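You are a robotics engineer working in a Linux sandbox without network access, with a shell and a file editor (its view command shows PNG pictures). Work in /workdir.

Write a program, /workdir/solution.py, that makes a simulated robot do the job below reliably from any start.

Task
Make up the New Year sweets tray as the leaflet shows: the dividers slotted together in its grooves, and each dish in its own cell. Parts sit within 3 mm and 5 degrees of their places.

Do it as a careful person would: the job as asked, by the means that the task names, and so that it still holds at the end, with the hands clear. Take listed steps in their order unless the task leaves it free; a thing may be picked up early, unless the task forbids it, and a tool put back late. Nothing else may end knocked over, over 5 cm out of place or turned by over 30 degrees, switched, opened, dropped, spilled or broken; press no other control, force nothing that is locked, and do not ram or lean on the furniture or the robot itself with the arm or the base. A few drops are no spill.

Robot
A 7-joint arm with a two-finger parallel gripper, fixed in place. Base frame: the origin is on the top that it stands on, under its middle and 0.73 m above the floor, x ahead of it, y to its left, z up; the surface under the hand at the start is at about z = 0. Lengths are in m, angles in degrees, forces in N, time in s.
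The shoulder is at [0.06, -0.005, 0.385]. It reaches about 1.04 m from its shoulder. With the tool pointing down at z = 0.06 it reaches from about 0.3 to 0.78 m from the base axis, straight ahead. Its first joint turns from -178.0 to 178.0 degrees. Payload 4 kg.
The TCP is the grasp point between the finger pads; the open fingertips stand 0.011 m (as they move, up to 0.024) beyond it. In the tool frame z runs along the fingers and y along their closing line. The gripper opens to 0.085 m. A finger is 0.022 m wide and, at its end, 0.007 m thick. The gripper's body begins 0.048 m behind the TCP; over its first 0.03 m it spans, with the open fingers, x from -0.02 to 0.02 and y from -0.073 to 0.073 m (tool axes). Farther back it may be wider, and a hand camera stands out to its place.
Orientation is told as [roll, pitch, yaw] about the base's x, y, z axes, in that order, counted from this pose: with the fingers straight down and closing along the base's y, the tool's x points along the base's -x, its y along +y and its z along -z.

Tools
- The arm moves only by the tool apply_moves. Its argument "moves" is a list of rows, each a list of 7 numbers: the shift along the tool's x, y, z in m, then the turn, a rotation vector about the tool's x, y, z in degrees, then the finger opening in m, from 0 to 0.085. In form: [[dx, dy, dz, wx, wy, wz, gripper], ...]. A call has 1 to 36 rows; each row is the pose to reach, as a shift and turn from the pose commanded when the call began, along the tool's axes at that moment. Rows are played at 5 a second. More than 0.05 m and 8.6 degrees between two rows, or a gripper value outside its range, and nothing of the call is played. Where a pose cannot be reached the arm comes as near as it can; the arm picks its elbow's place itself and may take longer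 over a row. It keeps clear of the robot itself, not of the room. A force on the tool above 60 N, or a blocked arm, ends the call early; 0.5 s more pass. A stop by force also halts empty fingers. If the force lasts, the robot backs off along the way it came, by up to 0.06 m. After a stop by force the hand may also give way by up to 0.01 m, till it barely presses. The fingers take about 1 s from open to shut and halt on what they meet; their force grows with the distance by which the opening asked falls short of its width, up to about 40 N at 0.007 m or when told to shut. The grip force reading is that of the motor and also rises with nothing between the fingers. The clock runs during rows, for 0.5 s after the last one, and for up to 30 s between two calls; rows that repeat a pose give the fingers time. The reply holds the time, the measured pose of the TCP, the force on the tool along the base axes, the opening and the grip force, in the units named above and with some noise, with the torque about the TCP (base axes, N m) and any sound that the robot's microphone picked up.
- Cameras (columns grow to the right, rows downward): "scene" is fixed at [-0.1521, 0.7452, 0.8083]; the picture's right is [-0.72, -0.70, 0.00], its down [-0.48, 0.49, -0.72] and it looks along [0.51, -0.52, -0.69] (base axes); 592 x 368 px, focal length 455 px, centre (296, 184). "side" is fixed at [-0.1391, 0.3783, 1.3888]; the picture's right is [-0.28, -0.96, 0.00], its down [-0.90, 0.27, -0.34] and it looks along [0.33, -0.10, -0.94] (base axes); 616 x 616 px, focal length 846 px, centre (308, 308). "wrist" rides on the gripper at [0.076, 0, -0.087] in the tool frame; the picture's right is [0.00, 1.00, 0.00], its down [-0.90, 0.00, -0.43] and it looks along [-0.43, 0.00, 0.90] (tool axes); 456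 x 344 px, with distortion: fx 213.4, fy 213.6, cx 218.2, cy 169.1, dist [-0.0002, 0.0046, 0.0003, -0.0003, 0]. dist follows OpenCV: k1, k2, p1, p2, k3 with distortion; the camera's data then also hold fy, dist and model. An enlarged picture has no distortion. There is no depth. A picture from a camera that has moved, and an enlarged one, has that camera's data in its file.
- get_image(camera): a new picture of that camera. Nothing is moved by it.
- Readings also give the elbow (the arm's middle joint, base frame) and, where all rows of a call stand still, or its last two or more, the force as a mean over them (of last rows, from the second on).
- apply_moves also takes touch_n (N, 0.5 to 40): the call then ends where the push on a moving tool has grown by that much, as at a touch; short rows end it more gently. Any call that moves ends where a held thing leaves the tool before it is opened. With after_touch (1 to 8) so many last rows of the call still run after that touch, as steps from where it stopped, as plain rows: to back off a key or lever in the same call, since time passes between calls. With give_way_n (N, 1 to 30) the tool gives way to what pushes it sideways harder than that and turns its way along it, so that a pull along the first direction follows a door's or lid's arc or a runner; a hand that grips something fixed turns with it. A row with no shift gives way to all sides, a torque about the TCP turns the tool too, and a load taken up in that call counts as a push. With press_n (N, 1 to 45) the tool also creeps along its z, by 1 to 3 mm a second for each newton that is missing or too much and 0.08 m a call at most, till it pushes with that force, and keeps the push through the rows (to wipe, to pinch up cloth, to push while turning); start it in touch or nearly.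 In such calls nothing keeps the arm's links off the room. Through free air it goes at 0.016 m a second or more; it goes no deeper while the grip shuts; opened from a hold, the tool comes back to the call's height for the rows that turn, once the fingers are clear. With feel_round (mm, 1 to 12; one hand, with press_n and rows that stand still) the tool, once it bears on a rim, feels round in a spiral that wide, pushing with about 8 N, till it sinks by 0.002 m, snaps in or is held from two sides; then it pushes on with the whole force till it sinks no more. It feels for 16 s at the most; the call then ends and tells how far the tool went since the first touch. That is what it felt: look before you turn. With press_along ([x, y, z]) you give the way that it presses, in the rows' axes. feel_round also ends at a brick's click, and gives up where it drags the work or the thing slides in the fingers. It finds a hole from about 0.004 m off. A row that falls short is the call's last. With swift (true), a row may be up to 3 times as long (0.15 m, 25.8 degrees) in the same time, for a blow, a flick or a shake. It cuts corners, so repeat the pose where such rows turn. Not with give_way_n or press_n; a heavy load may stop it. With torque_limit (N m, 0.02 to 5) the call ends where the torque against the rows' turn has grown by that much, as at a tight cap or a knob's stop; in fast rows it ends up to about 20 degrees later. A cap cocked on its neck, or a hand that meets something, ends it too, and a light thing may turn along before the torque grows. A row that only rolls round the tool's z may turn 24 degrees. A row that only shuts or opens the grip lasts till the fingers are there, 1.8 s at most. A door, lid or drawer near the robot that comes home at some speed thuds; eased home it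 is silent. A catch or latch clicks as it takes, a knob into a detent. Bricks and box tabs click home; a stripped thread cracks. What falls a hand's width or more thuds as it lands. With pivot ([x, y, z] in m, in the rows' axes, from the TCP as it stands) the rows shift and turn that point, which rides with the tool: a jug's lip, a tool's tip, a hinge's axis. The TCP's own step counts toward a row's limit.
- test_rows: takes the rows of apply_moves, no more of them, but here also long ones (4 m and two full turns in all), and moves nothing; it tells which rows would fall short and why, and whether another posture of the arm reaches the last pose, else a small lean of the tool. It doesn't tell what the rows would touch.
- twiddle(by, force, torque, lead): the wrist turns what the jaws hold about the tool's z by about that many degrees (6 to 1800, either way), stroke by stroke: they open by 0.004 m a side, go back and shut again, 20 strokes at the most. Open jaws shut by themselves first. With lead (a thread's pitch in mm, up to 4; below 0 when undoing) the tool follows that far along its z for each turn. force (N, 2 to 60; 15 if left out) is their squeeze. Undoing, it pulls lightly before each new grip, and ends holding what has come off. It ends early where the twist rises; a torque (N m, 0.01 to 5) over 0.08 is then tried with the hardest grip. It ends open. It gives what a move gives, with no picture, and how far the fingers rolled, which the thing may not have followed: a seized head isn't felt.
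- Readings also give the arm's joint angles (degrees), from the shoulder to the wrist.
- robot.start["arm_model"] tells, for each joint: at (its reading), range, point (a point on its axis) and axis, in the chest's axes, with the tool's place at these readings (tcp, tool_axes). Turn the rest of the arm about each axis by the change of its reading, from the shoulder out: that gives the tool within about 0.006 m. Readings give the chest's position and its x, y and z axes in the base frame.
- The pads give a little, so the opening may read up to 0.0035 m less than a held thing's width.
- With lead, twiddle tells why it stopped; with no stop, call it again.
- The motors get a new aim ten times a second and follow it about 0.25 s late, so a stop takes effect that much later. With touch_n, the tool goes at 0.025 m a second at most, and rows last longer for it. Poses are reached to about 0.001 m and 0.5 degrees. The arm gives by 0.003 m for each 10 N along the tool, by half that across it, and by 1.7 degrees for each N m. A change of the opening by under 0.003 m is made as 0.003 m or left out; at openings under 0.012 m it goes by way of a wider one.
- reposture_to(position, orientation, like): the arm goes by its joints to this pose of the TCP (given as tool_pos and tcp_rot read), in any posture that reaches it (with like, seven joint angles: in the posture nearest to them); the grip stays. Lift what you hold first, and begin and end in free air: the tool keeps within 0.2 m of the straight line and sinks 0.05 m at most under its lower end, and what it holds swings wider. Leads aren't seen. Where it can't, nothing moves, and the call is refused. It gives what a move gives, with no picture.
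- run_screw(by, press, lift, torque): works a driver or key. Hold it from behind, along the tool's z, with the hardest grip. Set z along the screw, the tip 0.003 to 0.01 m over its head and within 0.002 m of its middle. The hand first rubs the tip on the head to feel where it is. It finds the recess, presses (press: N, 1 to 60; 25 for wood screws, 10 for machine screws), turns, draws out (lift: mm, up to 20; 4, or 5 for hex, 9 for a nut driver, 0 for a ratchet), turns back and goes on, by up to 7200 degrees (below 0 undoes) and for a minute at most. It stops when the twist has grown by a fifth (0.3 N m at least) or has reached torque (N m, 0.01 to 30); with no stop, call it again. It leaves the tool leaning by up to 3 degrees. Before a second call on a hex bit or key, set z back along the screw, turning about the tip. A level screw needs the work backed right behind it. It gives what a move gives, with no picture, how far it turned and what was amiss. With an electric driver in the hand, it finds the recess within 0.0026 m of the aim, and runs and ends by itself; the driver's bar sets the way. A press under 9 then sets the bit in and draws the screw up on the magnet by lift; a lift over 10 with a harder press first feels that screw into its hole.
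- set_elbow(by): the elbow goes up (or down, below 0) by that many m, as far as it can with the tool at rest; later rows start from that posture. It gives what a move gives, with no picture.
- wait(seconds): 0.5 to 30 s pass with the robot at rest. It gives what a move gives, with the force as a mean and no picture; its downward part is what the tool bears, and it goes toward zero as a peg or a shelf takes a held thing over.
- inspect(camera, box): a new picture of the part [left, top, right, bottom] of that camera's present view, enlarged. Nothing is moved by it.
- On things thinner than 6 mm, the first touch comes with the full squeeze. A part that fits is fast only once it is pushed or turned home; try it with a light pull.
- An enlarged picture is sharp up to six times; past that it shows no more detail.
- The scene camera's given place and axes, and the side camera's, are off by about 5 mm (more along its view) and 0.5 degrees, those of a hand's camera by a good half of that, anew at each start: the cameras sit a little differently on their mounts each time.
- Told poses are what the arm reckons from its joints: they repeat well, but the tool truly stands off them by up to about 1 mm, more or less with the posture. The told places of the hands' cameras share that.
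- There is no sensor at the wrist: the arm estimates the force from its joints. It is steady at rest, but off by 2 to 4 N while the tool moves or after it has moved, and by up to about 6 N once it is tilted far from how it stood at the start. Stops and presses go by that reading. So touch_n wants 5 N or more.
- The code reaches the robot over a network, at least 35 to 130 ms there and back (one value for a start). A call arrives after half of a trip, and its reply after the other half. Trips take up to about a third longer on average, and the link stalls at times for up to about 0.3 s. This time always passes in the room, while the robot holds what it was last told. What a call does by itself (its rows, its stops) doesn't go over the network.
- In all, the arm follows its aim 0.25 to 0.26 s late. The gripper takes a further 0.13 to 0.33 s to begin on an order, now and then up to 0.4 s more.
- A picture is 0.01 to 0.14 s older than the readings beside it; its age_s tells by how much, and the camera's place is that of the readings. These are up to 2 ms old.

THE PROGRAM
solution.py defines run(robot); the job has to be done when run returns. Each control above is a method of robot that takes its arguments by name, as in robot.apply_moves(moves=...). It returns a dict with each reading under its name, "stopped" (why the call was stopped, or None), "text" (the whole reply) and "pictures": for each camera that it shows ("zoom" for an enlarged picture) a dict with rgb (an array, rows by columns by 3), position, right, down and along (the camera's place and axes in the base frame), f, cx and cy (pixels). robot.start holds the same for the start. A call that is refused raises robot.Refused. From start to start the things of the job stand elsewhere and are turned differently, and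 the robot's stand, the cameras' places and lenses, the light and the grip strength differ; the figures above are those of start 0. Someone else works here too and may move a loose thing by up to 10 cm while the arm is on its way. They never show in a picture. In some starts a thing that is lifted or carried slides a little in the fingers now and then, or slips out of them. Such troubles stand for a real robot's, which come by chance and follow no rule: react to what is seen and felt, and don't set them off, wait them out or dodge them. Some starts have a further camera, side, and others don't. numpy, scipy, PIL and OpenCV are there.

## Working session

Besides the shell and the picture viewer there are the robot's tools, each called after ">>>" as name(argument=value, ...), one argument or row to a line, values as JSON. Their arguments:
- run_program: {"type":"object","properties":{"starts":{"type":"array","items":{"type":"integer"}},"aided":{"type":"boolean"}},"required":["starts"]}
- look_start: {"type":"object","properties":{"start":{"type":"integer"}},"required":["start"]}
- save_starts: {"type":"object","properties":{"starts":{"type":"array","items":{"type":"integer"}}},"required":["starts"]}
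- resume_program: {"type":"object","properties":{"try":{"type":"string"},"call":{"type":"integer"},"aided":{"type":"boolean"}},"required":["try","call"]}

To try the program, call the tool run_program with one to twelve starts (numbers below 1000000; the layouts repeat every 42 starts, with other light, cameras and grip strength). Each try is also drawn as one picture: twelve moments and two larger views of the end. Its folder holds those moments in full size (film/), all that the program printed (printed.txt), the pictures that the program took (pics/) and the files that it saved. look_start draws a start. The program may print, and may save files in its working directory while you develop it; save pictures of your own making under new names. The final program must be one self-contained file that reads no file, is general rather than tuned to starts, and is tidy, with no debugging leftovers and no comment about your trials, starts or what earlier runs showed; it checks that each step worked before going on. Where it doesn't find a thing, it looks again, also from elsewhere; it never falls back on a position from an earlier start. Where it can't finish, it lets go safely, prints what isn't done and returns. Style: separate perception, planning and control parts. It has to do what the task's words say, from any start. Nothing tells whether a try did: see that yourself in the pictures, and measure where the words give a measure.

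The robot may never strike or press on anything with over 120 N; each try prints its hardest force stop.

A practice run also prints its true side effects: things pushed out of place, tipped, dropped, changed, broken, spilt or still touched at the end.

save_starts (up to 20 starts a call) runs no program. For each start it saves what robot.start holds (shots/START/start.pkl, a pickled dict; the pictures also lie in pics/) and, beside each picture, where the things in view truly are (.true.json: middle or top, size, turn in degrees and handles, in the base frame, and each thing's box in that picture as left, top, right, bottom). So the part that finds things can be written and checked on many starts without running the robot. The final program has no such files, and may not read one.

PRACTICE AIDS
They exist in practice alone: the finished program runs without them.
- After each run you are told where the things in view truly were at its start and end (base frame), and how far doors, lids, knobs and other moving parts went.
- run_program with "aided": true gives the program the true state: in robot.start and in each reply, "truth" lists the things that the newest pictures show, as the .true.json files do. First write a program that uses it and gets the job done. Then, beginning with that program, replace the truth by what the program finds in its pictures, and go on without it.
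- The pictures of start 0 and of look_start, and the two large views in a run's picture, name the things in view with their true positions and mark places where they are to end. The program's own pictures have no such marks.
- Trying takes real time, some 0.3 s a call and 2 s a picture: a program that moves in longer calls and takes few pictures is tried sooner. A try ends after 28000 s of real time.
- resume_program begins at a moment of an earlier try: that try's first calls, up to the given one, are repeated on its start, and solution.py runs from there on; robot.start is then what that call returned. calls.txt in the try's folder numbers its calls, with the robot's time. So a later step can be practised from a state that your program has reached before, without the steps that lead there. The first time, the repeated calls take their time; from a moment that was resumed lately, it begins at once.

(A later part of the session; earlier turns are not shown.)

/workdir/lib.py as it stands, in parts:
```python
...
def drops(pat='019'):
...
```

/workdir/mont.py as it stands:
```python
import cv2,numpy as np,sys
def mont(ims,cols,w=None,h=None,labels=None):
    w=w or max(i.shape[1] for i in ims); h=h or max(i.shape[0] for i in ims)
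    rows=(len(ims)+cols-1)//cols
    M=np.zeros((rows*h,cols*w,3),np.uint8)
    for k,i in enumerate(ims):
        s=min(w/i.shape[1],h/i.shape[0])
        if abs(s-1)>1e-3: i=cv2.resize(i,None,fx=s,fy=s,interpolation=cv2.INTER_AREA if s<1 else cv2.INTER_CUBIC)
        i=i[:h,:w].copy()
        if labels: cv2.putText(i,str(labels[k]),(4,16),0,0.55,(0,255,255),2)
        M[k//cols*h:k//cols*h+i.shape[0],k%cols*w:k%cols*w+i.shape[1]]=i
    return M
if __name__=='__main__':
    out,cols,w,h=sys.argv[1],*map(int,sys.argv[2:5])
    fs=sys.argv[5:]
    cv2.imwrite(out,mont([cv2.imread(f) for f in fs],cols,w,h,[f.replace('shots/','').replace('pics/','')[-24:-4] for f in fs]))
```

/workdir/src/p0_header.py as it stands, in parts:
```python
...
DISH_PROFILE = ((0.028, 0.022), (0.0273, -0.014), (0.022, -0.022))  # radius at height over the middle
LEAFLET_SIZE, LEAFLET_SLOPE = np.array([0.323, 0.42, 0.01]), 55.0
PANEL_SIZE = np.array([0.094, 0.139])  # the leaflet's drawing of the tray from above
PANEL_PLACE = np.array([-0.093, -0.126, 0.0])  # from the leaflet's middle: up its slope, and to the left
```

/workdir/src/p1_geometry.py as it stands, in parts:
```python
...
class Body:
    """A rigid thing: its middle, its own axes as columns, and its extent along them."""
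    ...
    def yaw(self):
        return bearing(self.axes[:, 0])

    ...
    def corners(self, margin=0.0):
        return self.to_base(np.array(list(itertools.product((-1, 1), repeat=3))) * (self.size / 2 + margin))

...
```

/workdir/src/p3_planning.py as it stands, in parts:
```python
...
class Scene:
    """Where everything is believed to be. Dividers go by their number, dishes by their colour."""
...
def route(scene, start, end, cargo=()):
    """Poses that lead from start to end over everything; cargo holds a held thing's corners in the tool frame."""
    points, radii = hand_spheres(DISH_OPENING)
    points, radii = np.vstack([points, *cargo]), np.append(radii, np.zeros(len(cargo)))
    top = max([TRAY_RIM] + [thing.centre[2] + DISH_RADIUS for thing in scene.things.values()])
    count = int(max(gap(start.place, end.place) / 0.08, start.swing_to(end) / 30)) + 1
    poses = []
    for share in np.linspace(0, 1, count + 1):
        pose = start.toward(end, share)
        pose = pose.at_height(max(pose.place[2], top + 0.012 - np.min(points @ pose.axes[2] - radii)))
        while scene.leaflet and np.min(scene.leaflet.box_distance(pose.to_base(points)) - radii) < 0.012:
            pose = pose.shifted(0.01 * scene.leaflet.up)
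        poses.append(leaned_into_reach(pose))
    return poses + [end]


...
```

```bash
cd /workdir && cat src/p4_control.py dev.py x_drop.py
```

```text
# ----------------------------------------------------------------------------
# Control
# ----------------------------------------------------------------------------

class Setback(Exception):
    """A step didn't work out."""


def require(condition, trouble):
    if not condition:
        raise Setback(trouble)


class Arm:
    """Moves the tool through poses of the base frame."""

    MAX_ROWS = 32
    CALL_SWING = 150.0
    ROW_SWING = 7.5

    def __init__(self, robot):
        self.robot = robot
        self.reading = robot.start
        self.opening = min(self.width, FULL_OPENING)
        self.aim = self.pose  # the pose last commanded, as well as it is known

    @property
    def pose(self):
        """The measured pose, with the yaw counted as far round as the wrist's joints stand."""
        place = np.array(self.reading["tool_pos"])
        axes = Rotation.from_euler("xyz", self.reading["tcp_rot"], degrees=True).as_matrix() @ TOOL_DOWN
        joints = self.reading["joint angles"]
        return Pose.from_axes(place, axes, twist=joints[4] + joints[6])

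    @property
    def width(self):
        return self.reading["grip_width"]

    def _steps(self, poses, step, swing):
        steps, last = [], self.aim
        for pose in poses:
            count = max(np.linalg.norm(pose.place - last.place) / step, last.swing_to(pose) / swing, 1)
            count = int(np.ceil(count - 1e-6))
            steps += [last.toward(pose, k / count) for k in range(1, count + 1)]
            last = pose
        return steps

    def _rows(self, steps):
        start, rows, last = self.aim, [], np.zeros(3)
        for pose in steps:
            swing = Rotation.from_matrix(start.axes.T @ pose.axes).as_rotvec(degrees=True)
            last = min(swing, swing - 360 * unit(swing), key=lambda other: np.linalg.norm(other - last))
            rows.append([float(value) for value in (*start.to_own(pose.place), *last, self.opening)])
        return rows

    def move(self, *poses, step=0.04, opening=None, rest=1, **options):
        """Goes through the poses in straight lines, with options of apply_moves. Tells whether it got there."""
        if opening is not None:
            self.opening = float(np.clip(opening, 0.0, FULL_OPENING))
        steps = self._steps(poses, step, self.ROW_SWING)
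        while steps:
            batch = list(itertools.takewhile(lambda pose: self.aim.swing_to(pose) <= self.CALL_SWING,
                                             steps[:self.MAX_ROWS]))
            steps = steps[len(batch):]
            rows = self._rows(batch)
            self.reading = self.robot.apply_moves(moves=rows + rows[-1:] * (0 if steps else rest), **options)
            reached = self.pose
            if (self.reading["stopped"] or np.linalg.norm(reached.place - batch[-1].place) > 0.004
                    or reached.swing_to(batch[-1]) > 2.0):
                self.aim = reached
                return False
            self.aim = batch[-1].toward(reached, 0.3)
        return True

    def grip(self, opening):
        """Sets the fingers' opening where the tool stands, and gives the width that they reach."""
        self.move(self.aim, opening=opening, rest=2)
        return self.width

    def raise_elbow(self):
        """Brings the elbow back up where it has drifted aside."""
        sag = SHOULDER[2] + upper_arm(self.pose)[2] - self.reading["elbow"][2]
        if sag > 0.04:
            self.reading = self.robot.set_elbow(by=float(sag))
            self.aim = self.pose

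    def unwind(self):
        """Goes back to the start by the joints, where the wrist has bent back or wound itself up."""
        joints, start = self.reading["joint angles"], self.robot.start
        if joints[5] < -20 or max(abs(joints[2]), abs(joints[4])) > 110:
            self.move(self.aim.at_height(start["tool_pos"][2]))
            self.reading = self.robot.reposture_to(position=list(start["tool_pos"]), like=list(start["joint angles"]),
                                                   orientation=list(start["tcp_rot"]))
            self.aim = self.pose

    def can_follow(self, *poses):
        rows = self._rows(self._steps(poses, 0.5, 60.0))
        return "every row is in reach" in self.robot.test_rows(moves=rows)["text"]


class Eyes:
    """Takes pictures with the wrist camera."""

    def __init__(self, robot, arm):
        self.robot, self.arm = robot, arm
        self.calibration = Calibration()
        self.first_picture, self.first_pose = robot.start["pictures"]["wrist"], arm.pose

    def look(self, points=None):
        """The present view, enlarged on these points if any are given."""
        lens, pose = View(self.first_picture, self.calibration), self.arm.pose
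        scale, middle = 1.0, lens.size / 2
        if points is not None:
            pixels = np.clip(lens.project(self.first_pose.to_base(pose.to_own(points))), 0, lens.size)
            scale = np.clip(np.max(np.ptp(pixels, axis=0) / lens.size), 0.2, 1.0)
            middle = (pixels.min(axis=0) + pixels.max(axis=0)) / 2
        corner = np.clip(middle - scale * lens.size / 2, 0, (1 - scale) * lens.size)
        box = [int(value) for value in (*corner, *(corner + scale * lens.size))]
        picture = self.robot.inspect(camera="wrist", box=box)["pictures"]["zoom"]
        return View(picture, self.calibration, (pose, self.arm.width))

    def look_at(self, body, margin):
        return self.look(body.corners(margin))


class Hand:
    """Takes, carries and sets down parts, and keeps track of the one that it holds."""

    def __init__(self, arm, scene):
        self.arm, self.scene = arm, scene
        self.name = None  # of the held part
        self.load = self.grasp = self.width = None

    @property
    def held(self):
        """The part in the fingers, as it stands now."""
        body, pose = self.load
        return body.carried(pose, self.arm.pose)

    @held.setter
    def held(self, body):
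        self.load = (body, self.arm.pose)

    def move(self, *poses, **options):
        """Moves as the arm does, and makes sure that the held part is still there."""
        reached = self.arm.move(*poses, **options)
        if self.name is not None and self.arm.width < self.width - 0.003:
            self.scene.things[self.name], self.name = self.held, None
            raise Setback("it slipped out of the fingers")
        return reached

    def travel(self, pose, opening=None):
        """Goes to a pose over everything, allowing for a held part that hangs askew."""
        cargo = ()
        if self.name is None:
            self.arm.raise_elbow()
        else:
            cargo = self.arm.pose.to_own(self.held.corners(0.1 * self.held.size[0]))
        require(self.move(*route(self.scene, self.arm.aim, pose, cargo), opening=opening), "the way was blocked")

    def take(self, name, grasp, thickness):
        """Goes the last stretch to a grasp, and lifts the part."""
        require(self.move(grasp, step=0.005, touch_n=10), "the fingers met something on their way to it")
        self.lift(name, thickness)

    def lift(self, name, thickness):
        """Shuts the fingers on a part and lifts it."""
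        self.width = self.arm.grip(thickness - 0.01)
        require(abs(self.width - thickness) < 0.0035, "the fingers didn't get hold of it")
        self.name, self.held, self.grasp = name, self.scene.things.pop(name), self.arm.pose
        self.scene.placed.discard(name)
        require(self.move(leaned_into_reach(self.arm.aim.shifted(UP * 0.05)), step=0.015), "it didn't come up")

    def let_go(self, opening):
        """Opens the fingers and draws them back."""
        self.scene.things[self.name], self.name = self.held, None
        self.arm.grip(opening)
        self.arm.move(self.arm.aim.backed(APPROACH), step=0.01)

    def put_back(self):
        """Sets the held part down where it was taken from."""
        self.travel(self.grasp.shifted(UP * 0.05))
        self.move(self.grasp, step=0.004, touch_n=7)
        self.let_go(self.width + 0.008)




# ---------------- dev wrapper (not part of the final program) ----------------
import pickle as _pk, time as _tm, builtins as _bi, traceback as _tb, sys as _sys
_log=[None]; _rec=[None]; _fits=[]
def LOG(*a):
    if _log[0]: _bi.print(*a,file=_log[0],flush=True)
def _mm(v): return '['+' '.join('%.1f'%(x*1e3) for x in v)+']'
def _short(t): return f"{t['name'].split()[0][:5]}{np.round(np.array(t['centre'])*1e3).astype(int).tolist()}y{t['yaw']:.0f}".replace(' ','')+(f"t{t['tilt']}" if t['tilt'] else '')
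class _Rec:
    def __init__(s,r):
        s._r=r; s.start=r.start; s.Refused=r.Refused; s.n=0; s.calls=[('start',{},r.start)]; s.seen={}; s.truth=r.start.get('truth')
        s._diff(r.start)
    def _diff(s,o):
        out=[]
        if o.get('truth'): o['truth']=[dict(dict(yaw=0,tilt=0),**t) for t in o['truth'] if 'centre' in t and any(w in t['name'] for w in('dish','divider','tray','board'))]
        for t in o.get('truth') or []:
            k=_short(t); old=s.seen.setdefault(t['name'],[])
            if k not in old[-2 if 'short' in t['name'] else -1:]: old.append(k); out.append(k)
        if o.get('truth'): s.truth=o['truth']
        return ' '.join(out)
    def __getattr__(s,name):
        def call(**k):
            s.n+=1
            try: o=getattr(s._r,name)(**k)
            except Exception as e:
                LOG(f'#{s.n}',name,'REFUSED',e); raise
            s.calls.append((name,k,o))
            if 'tool_pos' in o and name!='inspect':
                extra=[l for l in o['text'].split('\n') if l.split(':')[0] not in('time','tool_pos','tcp_rot','wrist_force','mean force','wrist_torque','grip_width','gripper_force','joint angles','elbow','chest position','chest axes',"joints allow a turn about the tool's z of")]
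                LOG(f"#{s.n} t{o['time']:.0f} n{len(k.get('moves',[]))}{'T' if 'touch_n' in k else ''}",_mm(o['tool_pos']),str(o['tcp_rot']).replace(' ',''),'F'+str(np.round(o['wrist_force']).astype(int).tolist()).replace(' ',''),'w%.1f/%.0f'%(o['grip_width']*1e3,o['gripper_force']),(o['stopped'] or '').replace('the force on the tool changed by as much as was asked; the commanded pose now lies on the row\'s line, as far along as the tool got','TOUCH'),*[e for e in extra if not e.startswith('stopped')],s._diff(o))
            else: LOG(f'#{s.n}',name[:4],o['text'][:150] if name=='test_rows' else '',s._diff(o))
            return o
        return call
def _vs(b):
    T=[t for t in (_rec[0].truth or []) if abs(max(t['size'])-max(b.size))<.004] if _rec[0] else []
    if not T: return ''
    t=min(T,key=lambda t:np.linalg.norm(b.centre-t['centre']))
    return 'err'+_mm(b.centre-t['centre'])+' true y%.0f t%s'%(t['yaw'],t['tilt'])
def _body(b): return 'None' if b is None else _mm(b.centre)+' y%.2f t%.1f@%.0f '%(b.yaw,b.tilt,bearing(b.up))+_vs(b)
_fit_body=fit_body
def fit_body(views,body,contour,freedom,spans,frame=np.eye(3)):
    b,sh=_fit_body(views,body,contour,freedom,spans,frame)
    who=_sys._getframe(1).f_code.co_name; colour=contour.args[0] if hasattr(contour,'args') else contour.__name__
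    if who not in('fit_dish','settled'):
        LOG('   fit',who,colour,'share %.2f'%sh,'d'+_mm((b.centre-body.centre)@frame),_body(b))
        _fits.append((who,[getattr(v,'call',None) for v in views],body,colour,freedom,spans,frame,b,sh))
    return b,sh
def _logged(name,owner=None,fmt=lambda r:r):
    f=getattr(owner,name) if owner else globals()[name]
    def g(*a,**k):
        r=f(*a,**k); LOG('   '+name,*[x for x in a if isinstance(x,(int,str))],fmt(r)); return r
    setattr(owner,name,g) if owner else globals().__setitem__(name,g)
_mm1=lambda r:'None' if r is None else '%.2f'%(r*1e3)
_logged('misfit',fmt=_mm1); _logged('read_leaflet'); _logged('calibrate',fmt=_body); _logged('spot_dividers',fmt=lambda r:[_body(b) for b in r])
SCORES=[]
_logged('spot_fallen_divider',fmt=lambda b:'s%.2f '%SCORES[-1]+_body(b)+(' roll%.0f'%b.roll if b else ''))
_off=Scene.offset
def _off2(s,n):
    r=_off(s,n)
    if _sys._getframe(1).f_code.co_name not in('<listcomp>',): LOG('   offset',n,_mm1(r))
    return r
Scene.offset=_off2
_spot_dishes=spot_dishes
def spot_dishes(views,allowed,support):
    r=_spot_dishes(views,allowed,support)
    for c in allowed: LOG('   spot',c,_body(r.get(c)))
    _fits.append(('spot',[getattr(v,'call',None) for v in views],dict(r)))
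    return r
_look=Eyes.look
def _look2(self,points=None):
    v=_look(self,points); v.call=_rec[0].n; _rec[0].calls[-1][2]['hand']=(v.hand[0].place,v.hand[0].yaw,v.hand[0].lean,v.hand[1]); _rec[0].cal=self.calibration; return v
Eyes.look=_look2
def _wrap(C,name):
    f=getattr(C,name)
    def g(self,*a,**k):
        LOG('>>',name,*[x for x in a if isinstance(x,(int,str))]); return f(self,*a,**k)
    setattr(C,name,g)
for _C in (Job,Scout,DividerFitter,DividerRescuer,DishSetter):
    for _n in [n for n in vars(_C) if n[0]!='_' and n not in('view_from','views_round','views_all_round','can_take','find','tray_guesses') and callable(getattr(_C,n))]: _wrap(_C,_n)
for _n in ('take','let_go','put_back'): _wrap(Hand,_n)
_si=Setback.__init__
def _si2(self,*a): LOG('!! SETBACK',*a); Exception.__init__(self,*a)
Setback.__init__=_si2
_run=run
def _plain(x):
    if isinstance(x,Body): return ('Body',x.centre,x.axes,x.size)
    if isinstance(x,dict): return {k:_plain(v) for k,v in x.items()}
    if isinstance(x,(list,tuple)): return [_plain(v) for v in x]
    return x
def run(robot):
    _log[0]=open('log.txt','w'); rec=_rec[0]=_Rec(robot); t0=_tm.time(); c0=_tm.process_time(); del _fits[:]
    try: _run(rec)
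    except Exception:
        LOG(_tb.format_exc()); raise
    finally:
        LOG('real %.0f cpu %.0f'%(_tm.time()-t0,_tm.process_time()-c0))
        for _,_,o in rec.calls:
            for p in o.get('pictures',{}).values(): p['rgb']=cv2.imencode('.png',p['rgb'])[1]
        cal=rec.__dict__.get('cal')
        _pk.dump(dict(calls=rec.calls,fits=_plain(_fits),cal=cal and (cal.mount,cal.grey)),open('calls.pkl','wb'))


def _work(self):
    scene,sc,hand,arm,fit=self.scene,self.scout,self.hand,self.arm,self.fitter
    sc.find_tray(); sc.study_leaflet(); sc.survey()
    rng=np.random.default_rng(int(abs(arm.robot.start['pictures']['scene']['position'][0])*1e6)+SEED)
    order=[1,0,2] if rng.random()<.3 else [0,1,2]
    if rng.random()<.45:
        self.place(0); order=[1,2]
    for number in order:
        try:
            require(sc.locate(number),'not seen'); fit.pick(number)
            mode=rng.choice(list('AABBC')); start=arm.aim
            goal=tool_for(hand.held,arm.pose,scene.slot(number,hand.held.yaw)).at_height(.16)
            if mode=='A':
                off=np.append(rng.normal(0,.005,2),0)
                hand.move(start.shifted(off-UP*rng.uniform(0,.025))); nxt=arm.aim.shifted(off+UP*.02)
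            elif mode=='B':
                s=rng.uniform(.05,.8); start=start.at_height(.125); hand.move(start,start.toward(goal,s)); nxt=start.toward(goal,s+.15)
            else:
                hand.move(start.at_height(.125),goal,goal.at_height(rng.uniform(.1,.16))); nxt=arm.aim.shifted(np.append(rng.normal(0,.003,2),0))
            last=hand.held; hand.name=None
            arm.move(nxt,opening=.02,step=.012,rest=4)
        except Setback:
            if hand.name is not None or number not in scene.things: self.recover(); continue
            mode='real'; last=scene.things.pop(number)
        n0=_rec[0].n
        for twist in (130,45,-45,-130): sc.view_from(viewpoint(level(last.centre,.03),.16,twist))
        _fits.append(('drop',number,mode,last,[i for i in range(n0,_rec[0].n+1) if _rec[0].calls[i][0]=='inspect'],scene.tray,scene.board,scene.leaflet,dict(scene.berths),dict(scene.things)))
        LOG('DROP',number,mode,_mm(last.centre),[_short(t) for t in _rec[0].truth if 'divider' in t['name']])
Job.work=_work
SEED=0
```

```bash
cd /workdir && cat src/p5_job.py
```

```text
# ----------------------------------------------------------------------------
# The job
# ----------------------------------------------------------------------------

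class Scout:
    """Carries the camera about and keeps the scene up to date."""

    def __init__(self, hand, eyes, fixed_pictures):
        self.hand, self.eyes, self.scene = hand, eyes, hand.scene
        self.fixed_views = [View(picture, Calibration()) for picture in fixed_pictures]
        self.surveys = 0

    def view_from(self, pose):
        self.hand.travel(pose, opening=FULL_OPENING)
        return self.eyes.look()

    def views_all_round(self, middle, distance):
        twists = (130, 45, -45, -130)[::1 if self.hand.arm.pose.twist > 0 else -1]
        return [self.view_from(viewpoint(middle, distance, twist)) for twist in twists]

    def tray_guesses(self):
        yield from (spot_tray(view) for view in self.fixed_views)
        for angle in (30, 60, 0, -30):
            yield spot_tray(self.view_from(viewpoint(0.45 * heading(angle), 0.3)))

    def find_tray(self):
        """Finds the tray and, by views of it from four sides, how the wrist camera sits and sees."""
        calibration = self.eyes.calibration
        for tray in filter(None, self.tray_guesses()):
            views = self.views_all_round(tray.centre, 0.19)
            balance_colours(views, tray, calibration)
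            if tray := calibrate(views, spot_tray(views[0]) or tray, calibration):
                return self.scene.move_tray(tray)
        raise Setback("the tray wasn't found")

    def study_leaflet(self):
        """Finds the leaflet behind the tray and reads which dish goes where."""
        scene = self.scene
        for across in (-0.1, -0.2, 0.0, -0.3, 0.1):
            pose = Pose(level(scene.tray.to_base((0.085, across, 0)), 0.22), scene.tray.yaw, -25 * scene.tray.axes[:, 1])
            leaflet = find_leaflet(self.view_from(Pose.from_axes(pose.place, pose.axes, 30)))
            if leaflet:
                close = self.eyes.look(leaflet.to_base(PANEL_PLACE + circle(0.09, 0)))
                scene.leaflet = find_leaflet(close) or leaflet
                scene.arrangement = read_leaflet(close, scene.leaflet)
                if scene.arrangement:
                    return
        raise Setback("the leaflet couldn't be read")

    def survey(self):
        """Looks over the whole board, each time from another side, for the parts that aren't in their places."""
        scene, views = self.scene, []
        outward, swing = ((0.05, 0), (0.0, 70), (0.1, -70))[self.surveys % 3]
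        self.surveys += 1
        for across in (0.42, 0.2, -0.05, -0.3):
            pose = viewpoint(level(scene.tray.to_base((outward, across, 0)), BOARD_TOP), 0.25)
            views.append(self.view_from(Pose(pose.place, scene.tray.yaw - 180 + swing, pose.lean)))
        scene.board = scene.board or find_board(views, scene.tray)
        require(scene.board, "the board wasn't found")
        numbers = [number for number in range(3) if number not in scene.berths]
        free = scene.workspace() & (scene.tray.box_distance(Plan.points(TRAY_FLOOR)) > 0.015)
        for berth in scene.berths.values():
            free &= berth.box_distance(Plan.points(berth.centre[2])) > 0.02
        dividers = spot_dividers(views, [DIVIDER_LENGTHS[number] for number in numbers], free)
        found = {number: divider for number, divider in zip(numbers, dividers) if divider}
        scene.berths.update(found)
        free = scene.workspace()
        for colour in scene.placed & set(SWEETS):
            free &= ~Plan.near(scene.things[colour].centre, DISH_RADIUS)
        found.update(spot_dishes(views, {colour: free for colour in set(SWEETS) - scene.placed}, scene.support))
        scene.things.update(found)

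    def views_round(self, middle, distance):
        """Goes to two viewpoints on opposite sides of a point, and gives the whole view from each."""
        for pose in sorted(opposite_viewpoints(self.scene, middle, distance), key=self.hand.arm.pose.swing_to):
            yield self.view_from(pose)

    def locate(self, *names):
        """Measures parts afresh from two sides, and with them the tray. Gives the names of those that it saw."""
        scene = self.scene
        middle = np.mean([scene.things[name].centre for name in names], axis=0)
        wide, close = [], {name: [] for name in names}
        for view in self.views_round(middle, 0.08 + 0.6 * max(scene.things[name].size[0] for name in names)):
            wide.append(view)
            for name in names:
                close[name].append(self.eyes.look_at(scene.things[name], 0.012))
        if gap(middle, scene.tray.centre) < 0.12:
            self.follow_tray(wide)
        found = {}
        for name in names:
            thing = scene.things[name]
            if name in SWEETS:
                found.update(spot_dishes(close[name], {name: Plan.near(thing.centre, 0.03)}, scene.support))
            elif divider := fit_divider(close[name], thing):
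                found[name] = divider
        scene.things.update(found)
        return list(found)

    def search_divider(self, number):
        """Looks from all sides for a divider that has fallen, first where it was last seen."""
        scene = self.scene
        last = scene.things.pop(number, scene.berths[number])
        for point in (last.centre, *scene.tray.to_base([(0.05, across, 0) for across in (0, -0.22, 0.22)])):
            middle = level(point, TRAY_FLOOR)
            views = self.views_all_round(middle, 0.165)
            if gap(middle, scene.tray.centre) < 0.12:
                self.follow_tray(views)
            known = scene.fixtures() + [thing for name, thing in scene.things.items() if name not in SWEETS]
            if divider := spot_fallen_divider(views, DIVIDER_LENGTHS[number], middle, known):
                scene.things[number] = divider
                return

    def find(self, name):
        """Measures a part where it was last seen, or else searches for it. Tells whether it was found."""
        scene = self.scene

        def measured():
            return (name in scene.things and (name in SWEETS or abs(scene.things[name].roll) < 5)
                    and bool(self.locate(name)))

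        if measured():
            return True
        if name in scene.berths:
            self.search_divider(name)
            return measured() or name in scene.things
        scene.things.pop(name, None)
        self.survey()
        return measured()

    def follow_tray(self, views=None):
        """Measures the tray afresh, which stands loose on the board."""
        views = views or list(self.views_round(self.scene.tray.centre, 0.19))
        for spans in ((0.004, 0.002), (0.015, 0.008, 0.004, 0.002)):
            tray, share = fit_tray(views, self.scene.tray, spans)
            if share > 0.6:
                return self.scene.move_tray(tray)
        return self.find_tray()


def measure_held_divider(hand, eyes):
    """Finds the line on which the pads hold a divider, while the pale board is behind it. Tells whether it could."""
    held, view = hand.held, eyes.look(hand.arm.pose.to_base([(0.02, 0, 0.006), (0.09, 0, 0.006)]))
    seen, share = fit_body([view], held, divider_contours, (0, 0.002, 0, 0, 0, 1), (0.003, 0.001), held.axes)
    if share > 0.4:
        hand.held = seen
    return share > 0.4


class DividerFitter:
    """Takes a divider from its rack and slides it into its grooves."""

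    NUDGES = ((0, 0, 0), (0, 0.0007, 0), (0, -0.0007, 0), (0.0009, 0, 0), (-0.0009, 0, 0))  # after each miss

    def __init__(self, hand, eyes, scout):
        self.hand, self.eyes, self.scout = hand, eyes, scout
        self.arm, self.scene = hand.arm, hand.scene
        self.nudges = [itertools.cycle(self.NUDGES) for _ in DIVIDER_LENGTHS]
        self.taken = set()

    def can_take(self, number):
        return self.scene.things[number].tilt < 2 and divider_grasp(self.scene, number) is not None

    def move(self, number):
        self.pick(number)
        require(measure_held_divider(self.hand, self.eyes), "it can't be made out in the fingers")
        slot = self.sight_slot(number)
        if self.insert(slot.moved(slot.axes @ next(self.nudges[number]))):
            self.hand.let_go(0.016)
        else:
            self.hand.put_back()
            self.scout.follow_tray()

    def pick(self, number):
        scene, divider = self.scene, self.scene.things[number]
        grasp, opening = divider_grasp(scene, number)
        self.hand.travel(grasp.backed(APPROACH), opening=opening)
        seen, share = fit_body([self.eyes.look()], divider, divider_contours, (0, 0.003, 0, 0, 0, 2),
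                               (0.004, 0.002), divider.axes)
        require(share > 0.5, "it isn't where it was")
        scene.things[number] = seen
        if number not in self.taken:
            scene.berths[number] = seen
            self.taken.add(number)
        self.hand.take(number, grasp.shifted(seen.centre - divider.centre), DIVIDER_THICKNESS)

    def sight_slot(self, number):
        """Carries the divider over its slot, and finds that slot's line in the same view as the divider's."""
        hand, scene = self.hand, self.scene
        slot = scene.slot(number, hand.held.yaw)
        hand.travel(tool_for(hand.held, self.arm.pose, slot).at_height(0.16))
        tray, share = fit_body([self.eyes.look()], scene.tray, tray_contours, (0, 0.002, 0, 0, 0, 0.5),
                               (0.003, 0.002), slot.axes)
        if share < 0.5:
            hand.put_back()
            self.scout.follow_tray()
            raise Setback("the tray isn't where it was")
        return slot.carried(scene.tray, tray)

    def insert(self, slot):
        """Lines the divider up just over the rim and lowers it. Tells whether it went down to the floor."""
        hand, arm = self.hand, self.arm
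        for _ in range(4):
            hand.move(tool_for(hand.held, arm.pose, slot).shifted(UP * 0.046), step=0.015)
            hand.move(tool_for(hand.held, arm.pose, slot).shifted(UP * 0.033), step=0.005, touch_n=7)
            if misfit(hand.held, slot) < 0.0005:
                break
        height = tool_for(hand.held, arm.pose, slot).place[2]
        hand.move(arm.aim.at_height(height - 0.002), step=0.003, touch_n=7)
        if 0.001 < arm.pose.place[2] - height < 0.01:
            hand.move(arm.aim.at_height(height - 0.003), step=0.002, touch_n=12)
        return arm.pose.place[2] - height < 0.002


class DividerRescuer:
    """Gets a fallen divider a step back toward its rack.

    It is stood in the rack if its faces can be grasped. Else it is taken by its edges and laid across the tray,
    where they can. Where there is no room for that either, it is first dragged into the open.
    """

    def __init__(self, hand, eyes):
        self.hand, self.eyes = hand, eyes
        self.arm, self.scene = hand.arm, hand.scene

    def move(self, number):
        divider = self.scene.things[number]
        if grasp := first_sound(self.scene, number, face_grasps(divider)):
            self.stand_in_rack(number, *grasp)
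        elif grasp := first_sound(self.scene, number, edge_grasps(divider)):
            self.lay_across_tray(number, *grasp)
        else:
            self.drag(number)

    def stand_in_rack(self, number, grasp, opening, held):
        hand, berth = self.hand, self.scene.berths[number]
        hand.travel(grasp.backed(APPROACH), opening=opening)
        self.scene.things[number] = held
        hand.take(number, grasp, DIVIDER_THICKNESS)
        berth = min(berth, berth.moved(0, turn(UP * 180)),
                    key=lambda goal: abs(tool_for(hand.held, self.arm.pose, goal, twist=0.0).twist))
        hand.travel(tool_for(hand.held, self.arm.pose, berth, twist=0.0).shifted(UP * 0.05))
        measure_held_divider(hand, self.eyes)
        release = tool_for(hand.held, self.arm.pose, berth)
        hand.move(release.shifted(UP * 0.025), step=0.01)
        hand.move(release.shifted(UP * -0.008), step=0.003, touch_n=7)
        hand.let_go(0.016)

    def lay_across_tray(self, number, grasp, opening, held):
        hand, arm = self.hand, self.arm
        hand.travel(grasp.backed(APPROACH), opening=opening)
        hand.move(grasp.backed(0.008), step=0.005, touch_n=10)
        if not hand.move(grasp.backed(-0.008), step=0.002, touch_n=6):
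            hand.move(arm.aim.backed(0.002))
        self.scene.things[number] = held
        hand.lift(number, DIVIDER_HEIGHT)
        release = ledge_for(self.scene, number, hand.held, arm.pose)
        require(release, "there is no place to lay it")
        hand.travel(release.shifted(UP * 0.03))
        hand.move(release.shifted(UP * -0.003), step=0.003, touch_n=6)
        hand.let_go(DIVIDER_HEIGHT + 0.01)

    def drag(self, number):
        hand, arm = self.hand, self.arm
        plan = drag_for(self.scene, number)
        require(plan, "there is no room to take it")
        pose, shift = plan
        hand.travel(pose.backed(0.02), opening=0.0)
        hand.move(pose.backed(-0.02), step=0.003, touch_n=6)
        hand.move(arm.aim.shifted(shift), step=0.004, press_n=8)
        hand.move(arm.aim.backed(APPROACH), step=0.01)
        self.scene.things[number] = self.scene.things[number].moved(shift)


class DishSetter:
    """Takes a dish toward its cell."""

    def __init__(self, hand, eyes, scout):
        self.hand, self.eyes, self.scout = hand, eyes, scout
        self.arm, self.scene = hand.arm, hand.scene

    def move(self, colour):
        grasp, release, goal = self.choose_move(colour)
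        self.pick(colour, grasp)
        self.hand.travel(release.shifted(UP * 0.055))
        self.measure_held(colour)
        self.set_down(release, goal)

    def choose_move(self, colour):
        for grasp, release, goal in dish_moves(self.scene, colour):
            if self.arm.can_follow(*route(self.scene, self.arm.aim, grasp.backed(APPROACH)), grasp,
                                   *route(self.scene, grasp, release)):
                return grasp, release, goal
        raise Setback("there is no way to take it")

    def pick(self, colour, grasp):
        dish = self.scene.things[colour]
        self.hand.travel(grasp.backed(APPROACH), opening=dish_opening(self.scene, dish))
        seen, share = fit_body([self.eyes.look_at(dish, 0.008)], dish, partial(dish_contours, colour),
                               (0.005, 0.005, 0, 0, 0, 0), (0.004, 0.002, 0.001))
        require(share > 0.4, "it isn't where it was")
        self.scene.things[colour] = seen
        self.hand.take(colour, grasp.shifted(seen.centre - dish.centre), 2 * DISH_RADIUS)

    def measure_held(self, colour):
        """Finds how the dish sits in the fingers."""
        held, pose = self.hand.held, self.arm.pose
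        held = held.moved(-pose.to_own(held.centre)[1] * pose.axes[:, 1])
        seen, share = fit_body([self.eyes.look_at(held, 0.012)], held, partial(dish_contours, colour),
                               (0.005, 0.001, 0.005, 0, 8, 0), (0.008, 0.004, 0.002, 0.001), pose.axes)
        self.hand.held = seen if share > 0.6 else held

    def set_down(self, release, goal):
        hand = self.hand
        planned = hand.held.carried(self.arm.pose, release)
        upright = Body(goal.centre, turn(turn_between(planned.up, goal.up)) @ planned.axes, goal.size)
        release = leaned_into_reach(tool_for(planned, release, upright), goal.centre)
        hand.move(release.shifted(UP * 0.04), step=0.01)
        hand.move(release.shifted(UP * -0.0015), step=0.003, touch_n=7)
        require(self.arm.pose.place[2] < release.place[2] + 0.008, "it caught on something")
        hand.let_go(dish_opening(self.scene, goal))


class Job:
    """Places the parts one by one, each checked before the next."""

    ATTEMPTS = 14

    def __init__(self, robot):
        self.scene = Scene()
        self.arm = Arm(robot)
        self.hand, eyes = Hand(self.arm, self.scene), Eyes(robot, self.arm)
        pictures = robot.start["pictures"]
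        self.scout = Scout(self.hand, eyes, [pictures[name] for name in ("scene", "side") if name in pictures])
        self.fitter, self.setter = (worker(self.hand, eyes, self.scout) for worker in (DividerFitter, DishSetter))
        self.rescuer = DividerRescuer(self.hand, eyes)

    def place(self, name):
        """Works on a part until it is seen in its place."""
        scene = self.scene
        for _ in range(self.ATTEMPTS):
            try:
                if not self.scout.find(name):
                    continue
                if scene.offset(name) < TOLERANCE:
                    scene.placed.add(name)
                    return
                if name in SWEETS:
                    self.setter.move(name)
                else:
                    (self.fitter if self.fitter.can_take(name) else self.rescuer).move(name)
            except Setback:
                self.recover()
        raise Setback(f"{describe(name)} isn't in its place")

    def recover(self):
        """Gets the hand empty and clear, and the arm into its usual posture."""
        if self.hand.name is not None:
            with suppress(Setback):
                self.hand.put_back()
        if self.hand.name is not None:
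            self.hand.let_go(self.hand.width + 0.008)
        self.arm.move(self.arm.aim.backed(APPROACH), step=0.01)
        self.arm.unwind()

    def work(self):
        scene = self.scene
        self.scout.find_tray()
        self.scout.study_leaflet()
        self.scout.survey()
        parts = [*range(3), *scene.arrangement]
        for _ in range(3):
            for name in parts:
                if name not in scene.placed:
                    self.place(name)
            scene.placed = {name for name in self.scout.locate(*parts) if scene.offset(name) < TOLERANCE}
            if len(scene.placed) == len(parts):
                return


def describe(name):
    return f"the {name} dish" if name in SWEETS else ("the long divider", "a short divider")[name > 0]


def run(robot):
    try:
        Job(robot).work()
    except Setback as trouble:
        print("Not done:", trouble)
```

```bash
cd /workdir && cat lib.py ev.py t24.py; cat shots/0/pics/*scene*.true.json 2>/dev/null | python3 -c "
import sys,json
d=json.load(sys.stdin)
for t in (d if isinstance(d,list) else d.get('things',d)): print(t)
" | head -40; ls shots/0 shots/0/pics runs | head -80
```

```text
import glob,pickle,time,sys
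exec(''.join(open(f).read() for f in sorted(glob.glob('/workdir/src/p*.py'))))
from mont import mont
import tr
np.set_printoptions(precision=2,suppress=True,linewidth=200)
def hand_of(place,rot,w): return (Pose.from_axes(np.array(place),Rotation.from_euler('xyz',rot,degrees=True).as_matrix()@TOOL_DOWN),w)
def draw(view,items,scale=1):
    im=np.ascontiguousarray(view.rgb[...,::-1].astype(np.uint8)); im[view.hidden]=im[view.hidden]//2+np.uint8([60,0,0])
    if scale!=1: im=cv2.resize(im,None,fx=scale,fy=scale,interpolation=cv2.INTER_CUBIC)
    for pts,col in items:
        for q in pts: cv2.circle(im,tuple(int(v) for v in (q+.5)*scale),1,col,-1)
    return im
class Run:
    def __init__(s,name):
        s.name=name; s.dir=(glob.glob(f'/workdir/runs/{name}')+sorted(glob.glob(f'/workdir/runs/{name}*')))[0]; d=pickle.load(open(s.dir+'/calls.pkl','rb')); s.calls=d['calls']; s.cal=Calibration(*d['cal']) if d['cal'] else Calibration()
        def un(x):
            if isinstance(x,tuple) and x and isinstance(x[0],str) and x[0]=='Body': return Body(*x[1:])
            if isinstance(x,dict): return {k:un(v) for k,v in x.items()}
            if isinstance(x,list): return [un(v) for v in x]
            return x
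        s.fits=un(d['fits'])
    def view(s,n):
        o=s.calls[n][2]; p=dict(o['pictures']['zoom']); p['rgb']=cv2.imdecode(p['rgb'],1); h=o['hand']
        v=View(p,s.cal,(Pose(*h[:3]),h[3])); v.call=n; return v
    def truth(s,n): return s.calls[n][2].get('truth') or []
def overlay(v,body,contours,span=.001,scale=2):
    it=[]
    for c in contours(body,v):
        if len(c.points): it+=[(v.project(body.to_base(c.points)),(255,0,0)),(Outline(v,body,c,span).edges,(0,255,0))]
    return draw(v,it,scale)
def drops(pat='019'):
    for d in sorted(glob.glob(f'/workdir/runs/{pat}_*'),key=lambda d:(d.split('_')[0],int(d.split('start')[1]))):
        r=Run(d.split('/')[-1])
        for f in r.fits:
            if f[0]=='drop':
                _,number,mode,last,ns,tray,board,leaflet,berths,things=f
                sc=Scene(tray,board,leaflet,berths,things)
                T=[t for n in ns for t in r.truth(n) if 'divider' in t['name'] and abs(t['size'][0]-last.size[0])<.01]
                yield r,number,last,ns,sc,T
"""events in a run: setbacks, slips, real time"""
import sys,glob,re
for d in sorted(glob.glob(f'runs/{sys.argv[1]}*'),key=lambda d:int(d.split('start')[1])):
    L=open(d+'/log.txt').read().split('\n'); out=[]; cur=''; last=''
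    for l in L:
        m=re.match(r'>> (\w+) ?(.*)',l)
        if m:
            if m[1]=='place': cur=m[2]
            if m[1] in('survey','set_level','put_back','stand_up','follow_tray'): out.append(f'{cur}:{m[1]}')
            last=m[1]
        if l.startswith('!!'): out.append(f'{cur}:{last}:"{l[11:40]}"')
        m=re.match(r'#(\d+) .*held thing left',l)
        if m: out.append(f'SLIP#{m[1]}')
        m=re.search(r'find_top_break.* (-?[\d.]+)$',l)
        if m and abs(float(m[1]))>1.6: out.append(f'tb{m[1]}')
        if 'Error' in l or 'REFUSED' in l: out.append(l[:80])
        if l.startswith('real'): out.append(l)
    o=[]
    for x in out:
        if o and o[-1][0]==x: o[-1][1]+=1
        else: o.append([x,1])
    print(d[5:],' '.join(x+(f'x{n}' if n>1 else '') for x,n in o[1:])[:int(sys.argv[2]) if len(sys.argv)>2 else 700])
from lib import *
res=pickle.load(open('/tmp/res%s.pkl'%sys.argv[1],'rb'))
def show(g,d): return 'None' if not g else 'st%.0f tilt%.0f tw%.0f op%.0f room%.1f'%(d.to_own(g[0].place)[0]*1e3,g[0].tilt,g[0].twist,g[1]*1e3,1e3*sc.clearances([g[0]],g[1],without=number)[0])
for r,number,last,ns,sc,T in drops(sys.argv[1]):
    d=Body(*res[r.name,number]); t0=time.time()
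    if number: sc.things[0]=sc.slot(0) if d.centre[2]<.03 or gap(d.centre,sc.tray.centre)>.15 else sc.berths[0]
    sc.things[number]=d
    F=first_sound(sc,number,face_grasps(d)); W=first_sound(sc,number,edge_grasps(d)); L=None
    print(r.name[9:],number,'roll%.0f'%d.roll,'std' if abs(d.roll)<1 and d.tilt<2 and divider_grasp(sc,number) else '','F',show(F,d),'W',show(W,d),end=' ')
    if W:
        del sc.things[number]
        if number: sc.things[0]=sc.slot(0)
        L=ledge_for(sc,number,d,W[0]); print('L',L and ((L.place-sc.tray.centre)*1e3).round(),end=' ')
    if not(F or W):
        D=drag_for(sc,number); print('D',D and (d.to_own(D[0].place)*1e3).round(),D and (D[1]*1e3).round(),end=' ')
    print('%.1fs'%(time.time()-t0))
{'name': 'long divider', 'centre': [0.44, 0.145, 0.031], 'size': [0.227, 0.005, 0.03], 'yaw': -90.0, 'tilt': 0, 'foot_top_z': [0.016, 0.046], 'box': [260, 153, 325, 205]}
{'name': 'short divider', 'centre': [0.37, -0.075, 0.031], 'size': [0.152, 0.005, 0.03], 'yaw': 0.0, 'tilt': 0, 'foot_top_z': [0.016, 0.046], 'box': [347, 135, 394, 169]}
{'name': 'short divider', 'centre': [0.37, -0.135, 0.031], 'size': [0.152, 0.005, 0.03], 'yaw': 0.0, 'tilt': 0, 'foot_top_z': [0.016, 0.046], 'box': [361, 126, 407, 158]}
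{'name': 'yellow sweets dish', 'centre': [0.399, 0.599, 0.027], 'size': [0.056, 0.056, 0.044], 'yaw': -175.0, 'tilt': 18, 'foot_top_z': [-0.003, 0.058], 'box': [128, 283, 163, 316]}
{'name': 'green sweets dish', 'centre': [0.356, -0.19, 0.034], 'size': [0.056, 0.056, 0.044], 'yaw': -56.0, 'tilt': 0, 'foot_top_z': [0.012, 0.056], 'box': [389, 122, 410, 145]}
{'name': 'white sweets dish', 'centre': [0.304, 0.368, 0.034], 'size': [0.056, 0.056, 0.044], 'yaw': -36.0, 'tilt': 0, 'foot_top_z': [0.012, 0.056], 'box': [252, 241, 278, 273]}
{'name': 'blue sweets dish', 'centre': [0.306, 0.463, 0.034], 'size': [0.056, 0.056, 0.044], 'yaw': 161.0, 'tilt': 0, 'foot_top_z': [0.012, 0.056], 'box': [215, 267, 244, 301]}
{'name': 'pink sweets dish', 'centre': [0.435, 0.362, 0.034], 'size': [0.056, 0.056, 0.044], 'yaw': 143.0, 'tilt': 0, 'foot_top_z': [0.012, 0.056], 'box': [215, 209, 241, 238]}
{'name': 'purple sweets dish', 'centre': [0.315, 0.563, 0.034], 'size': [0.056, 0.056, 0.044], 'yaw': -163.0, 'tilt': 0, 'foot_top_z': [0.012, 0.056], 'box': [169, 295, 201, 330]}
{'name': 'sweets tray leaflet', 'centre': [0.594, 0.142, 0.133], 'size': [0.42, 0.193, 0.265], 'yaw': -90.0, 'tilt': 0, 'foot_top_z': [0.0, 0.265], 'box': [159, 50, 332, 216]}
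{'name': 'lacquer sweets tray', 'centre': [0.313, 0.145, 0.033], 'size': [0.24, 0.165, 0.042], 'yaw': -90.0, 'tilt': 0, 'foot_top_z': [0.012, 0.054], 'box': [271, 158, 391, 255]}
{'name': 'sweets board', 'centre': [0.325, 0.145, 0.013], 'size': [0.86, 0.32, 0.026], 'yaw': -90.0, 'tilt': 0, 'foot_top_z': [0.0, 0.026], 'box': [137, 108, 461, 368]}
runs:
004_start4
005_start4
006_start4
007_start0
007_start2
007_start23
007_start33
007_start35
007_start7
008_start4
009_start4
010_start3
010_start4
011_start3
011_start4
012_start0
013_start0
014_start3
015_start3
016_start3
016_start4
017_start33
017_start4
018_start0
018_start1
018_start10
018_start11
018_start12
018_start13
018_start2
018_start5
018_start6
018_start7
018_start8
018_start9
019_start0
019_start1
019_start12
019_start2
019_start23
019_start24
019_start3
019_start5
019_start6
019_start7
019_start8
019_start9

shots/0:
pics
start.pkl

shots/0/pics:
000_scene.json
000_scene.png
000_scene.true.json
000_side.json
000_side.png
000_side.true.json
000_wrist.json
000_wrist.png
000_wrist.true.json
```

```bash
cd /workdir && cat > t26.py <<'EOF'
from lib import *
import json
for r,number,last,ns,sc,T in drops('019'):
    if number!=1: continue
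    st=int(r.name.split('start')[1])
    for f in glob.glob(f'shots/{st}/pics/000_scene.true.json'):
        d=json.load(open(f)); d=d if isinstance(d,list) else d.get('things')
        t=[t for t in d if 'leaflet' in t['name']][0]; b=[t for t in d if 'board' in t['name']][0]
    c=sc.leaflet.corners()
    print(st,(sc.leaflet.centre*1e3).round(),sc.leaflet.yaw.__round__(1),t['centre'],t['size'],t['yaw'],'xmin',c[:,0].min().round(3),'board',(sc.board.centre*1e3).round(1),b['centre'])
EOF
python3 t26.py
```

```text
0 [591. 141. 132.] -0.3 [0.594, 0.142, 0.133] [0.42, 0.193, 0.265] -90.0 xmin 0.493 board [326.2 144.3   6. ] [0.325, 0.145, 0.013]Traceback (most recent call last):
  File "/workdir/t26.py", line 8, in <module>
    t=[t for t in d if 'leaflet' in t['name']][0]; b=[t for t in d if 'board' in t['name']][0]
                                                     ~~~~~~~~~~~~~~~~~~~~~~~~~~~~~~~~~~~~~~^^^
IndexError: list index out of range
```

View /workdir/shots/0/pics/000_scene.png

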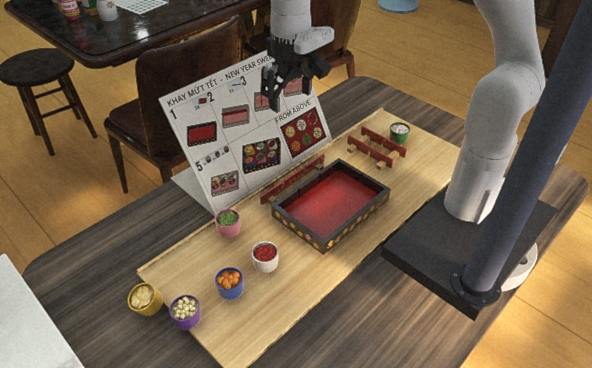

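```bash
cd /workdir && cat > t26.py <<'EOF'
from lib import *
import json
for r,number,last,ns,sc,T in drops('019'):
    if number!=1: continue
    st=int(r.name.split('start')[1]); D=[]
    for f in glob.glob(f'shots/{st}/pics/000_*.true.json'):
        d=json.load(open(f)); D+=d if isinstance(d,list) else d.get('things')
    t=[t for t in D if 'leaflet' in t['name']][0]; b=([t for t in D if 'board' in t['name']]+[dict(centre=0)])[0]
    c=sc.leaflet.corners()
    print(st,(sc.leaflet.centre*1e3).round(),sc.leaflet.yaw.__round__(1),t['centre'],t['size'],t['yaw'],'xmin',c[:,0].min().round(3),'board',(sc.board.centre*1e3).round(1),b['centre'])
EOF
python3 t26.py
```

```text
0 [591. 141. 132.] -0.3 [0.594, 0.142, 0.133] [0.42, 0.193, 0.265] -90.0 xmin 0.493 board [326.2 144.3   6. ] [0.325, 0.145, 0.013]
1 [587. 254. 132.] 0.3 [0.591, 0.254, 0.133] [0.42, 0.193, 0.265] -90.0 xmin 0.489 board [326.2 245.5   6. ] 0
2 [584. 295. 132.] -0.2 [0.59, 0.295, 0.133] [0.42, 0.193, 0.265] -90.0 xmin 0.486 board [324.3 295.4   6. ] [0.325, 0.295, 0.013]
3 [588. 229. 132.] -0.5 [0.593, 0.228, 0.133] [0.42, 0.193, 0.265] -90.0 xmin 0.489 board [324.7 246.7   6. ] [0.325, 0.245, 0.013]
6 [586. 343. 132.] -0.0 [0.59, 0.345, 0.133] [0.42, 0.193, 0.265] -90.0 xmin 0.489 board [325.  343.2   6. ] 0
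8 [585. 244. 132.] 0.3 [0.59, 0.245, 0.133] [0.42, 0.193, 0.265] -90.0 xmin 0.487 board [325.8 244.1   6. ] [0.325, 0.245, 0.013]
9 [584. 246. 132.] 0.4 [0.59, 0.245, 0.133] [0.42, 0.193, 0.265] -90.0 xmin 0.485 board [325.  245.7   6. ] [0.325, 0.245, 0.013]
12 [583. 295. 132.] 0.8 [0.59, 0.295, 0.133] [0.42, 0.193, 0.265] -90.0 xmin 0.483 board [324.6 294.1   6. ] [0.325, 0.295, 0.013]
```

```bash
cd /workdir && python3 - <<'EOF'
import re
def sub(f,a,b):
    s=open(f).read(); assert s.count(a)==1,(f,a,s.count(a)); open(f,'w').write(s.replace(a,b))
sub('src/p0_header.py',"np.array([0.323, 0.42, 0.01]), 55.0","np.array([0.323, 0.42, 0.02]), 55.0")
sub('src/p0_header.py',"PANEL_PLACE = np.array([-0.093, -0.126, 0.0])  # from the leaflet's middle: up its slope, and to the left","PANEL_PLACE = np.array([-0.093, -0.126, 0.01])  # from the leaflet's middle: up its slope, to the left, to its face")
sub('src/p3_planning.py',"- radii) < 0.012:","- radii) < 0.016:")
sub('lib.py',"sc=Scene(tray,board,leaflet,berths,things)","if leaflet.size[2]<.015: leaflet=Body(leaflet.centre-.01*leaflet.up,leaflet.axes,LEAFLET_SIZE)\n                sc=Scene(tray,board,leaflet,berths,things)")
EOF
cat > ed.py <<'EOF'
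def sub(f,a,b):
    f='/workdir/'+f; s=open(f).read(); assert s.count(a)==1,(f,a,s.count(a)); open(f,'w').write(s.replace(a,b))
EOF
ls /tmp/res019.pkl && python3 t24.py 019; cat t23.py
```

```text
/tmp/res019.pkl
0 0 roll90  F st-110 tilt49 tw-10 op79 room5.0 W st0 tilt9 tw61 op42 room18.6 L [ 0. -0. 46.] 0.1s
0 1 roll-0 std F st0 tilt1 tw13 op19 room19.0 W None 0.1s
0 2 roll0  F st-6 tilt3 tw-15 op19 room4.1 W None 0.1s
1 0 roll90  F st-3 tilt52 tw7 op80 room6.2 W st0 tilt1 tw49 op42 room4.7 L [ 0.  0. 46.] 0.1s
1 1 roll0 std F st0 tilt1 tw-6 op19 room27.0 W None 0.1s
1 2 roll90  F None W None D [-0. 27. -8.] [ -0. -18.   0.] 3.4s
2 0 roll121  F None W None D [ -0.  26. -24.] [ 0. 35.  0.] 2.7s
2 1 roll90  F None W st0 tilt0 tw-16 op42 room16.3 L [37.  0. 46.] 1.1s
2 2 roll0 std F st0 tilt0 tw-46 op19 room44.4 W None 0.1s
3 1 roll-0  F st-23 tilt13 tw-45 op19 room31.9 W None 0.1s
3 0 roll-0 std F st0 tilt0 tw55 op19 room15.5 W None 0.1s
3 2 roll-0 std F st-0 tilt0 tw-4 op19 room25.5 W None 0.1s
6 0 roll-0  F st-0 tilt8 tw33 op19 room28.7 W None 0.1s
6 1 roll90  F None W st-0 tilt12 tw-69 op42 room18.6 L [37.  0. 46.] 0.5s
6 2 roll-0 std F st-0 tilt0 tw-12 op19 room27.9 W None 0.1s
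8 1 roll90  F st-35 tilt51 tw-63 op72 room2.8 W st-58 tilt12 tw-32 op42 room2.5 L [-20.  -0.  46.] 0.1s
8 0 roll-90  F None W st-0 tilt9 tw-122 op37 room0.1 L [ 0. -4. 46.] 1.6s
8 2 roll-0 std F st-0 tilt0 tw-11 op19 room20.4 W None 0.1s
9 0 roll90  F None W st36 tilt9 tw59 op37 room2.0 L [-36.   4.  46.] 0.8s
9 1 roll0  F st-57 tilt0 tw-20 op19 room2.0 W None 0.1s
9 2 roll0 std F st-0 tilt0 tw-19 op19 room11.4 W None 0.1s
12 0 roll0 std F st0 tilt0 tw-135 op19 room15.4 W None 0.1s
12 1 roll90  F st-46 tilt52 tw-122 op77 room3.7 W st-11 tilt19 tw-134 op37 room2.4 L [49.  0. 47.] 0.2s
12 2 roll-90  F None W st-0 tilt15 tw-57 op42 room19.6 L [37.  0. 46.] 0.2s
from lib import *
import lib
lib.SCORES=[]
def box_lines(v,b,im,col,s=1):
    p=((v.project(b.corners())+.5)*s*16).astype(int)
    for a,c in itertools.combinations(range(8),2):
        if a^c in(1,2,4): cv2.line(im,p[a]-8,p[c]-8,col if not(a&1 and c&1) else (0,255,255),1,cv2.LINE_AA,4)
if __name__=='__main__':
  ims=[];lab=[];prev=None;res={}
  for r,number,last,ns,sc,T in drops(sys.argv[1]):
    if r.name!=prev: extra={}; prev=r.name
    views=[r.view(n) for n in ns]; t0=time.time()
    known=sc.fixtures()[2:]+[b for k,b in {**sc.things,**extra}.items() if k not in SWEETS and k!=number]
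    d=spot_fallen_divider(views,last.size[0],level(last.centre,.03),known)
    if d is None: print(r.name,number,'NONE',lib.SCORES[-1]); d=last
    extra[number]=d; res[r.name,number]=(d.centre,d.axes,d.size)
    t=min(T,key=lambda t:np.linalg.norm(d.centre-t['centre']))
    print(r.name,number,'s%.2f'%lib.SCORES[-1],'err',(d.centre-t['centre'])*1e3,'yaw %.0f/%.0f tilt %.0f/%.0f'%(wrapped(d.yaw,t['yaw'],180),t['yaw'],d.tilt,t['tilt']),'top@%.0f'%bearing(d.up),'%.1fs'%(time.time()-t0))
    v=views[1]; p=v.project(d.centre).astype(int); im=draw(v,[]); box_lines(v,d,im,(255,255,0))
    im=cv2.copyMakeBorder(im,130,130,130,130,0)[p[1]:p[1]+260,p[0]:p[0]+260]
    ims.append(im); lab.append(f'{r.name[9:]}/{number}')
  cv2.imwrite('v/a.png',mont(ims,6,labels=lab)); pickle.dump(res,open('/tmp/res%s.pkl'%sys.argv[1],'wb'))
```

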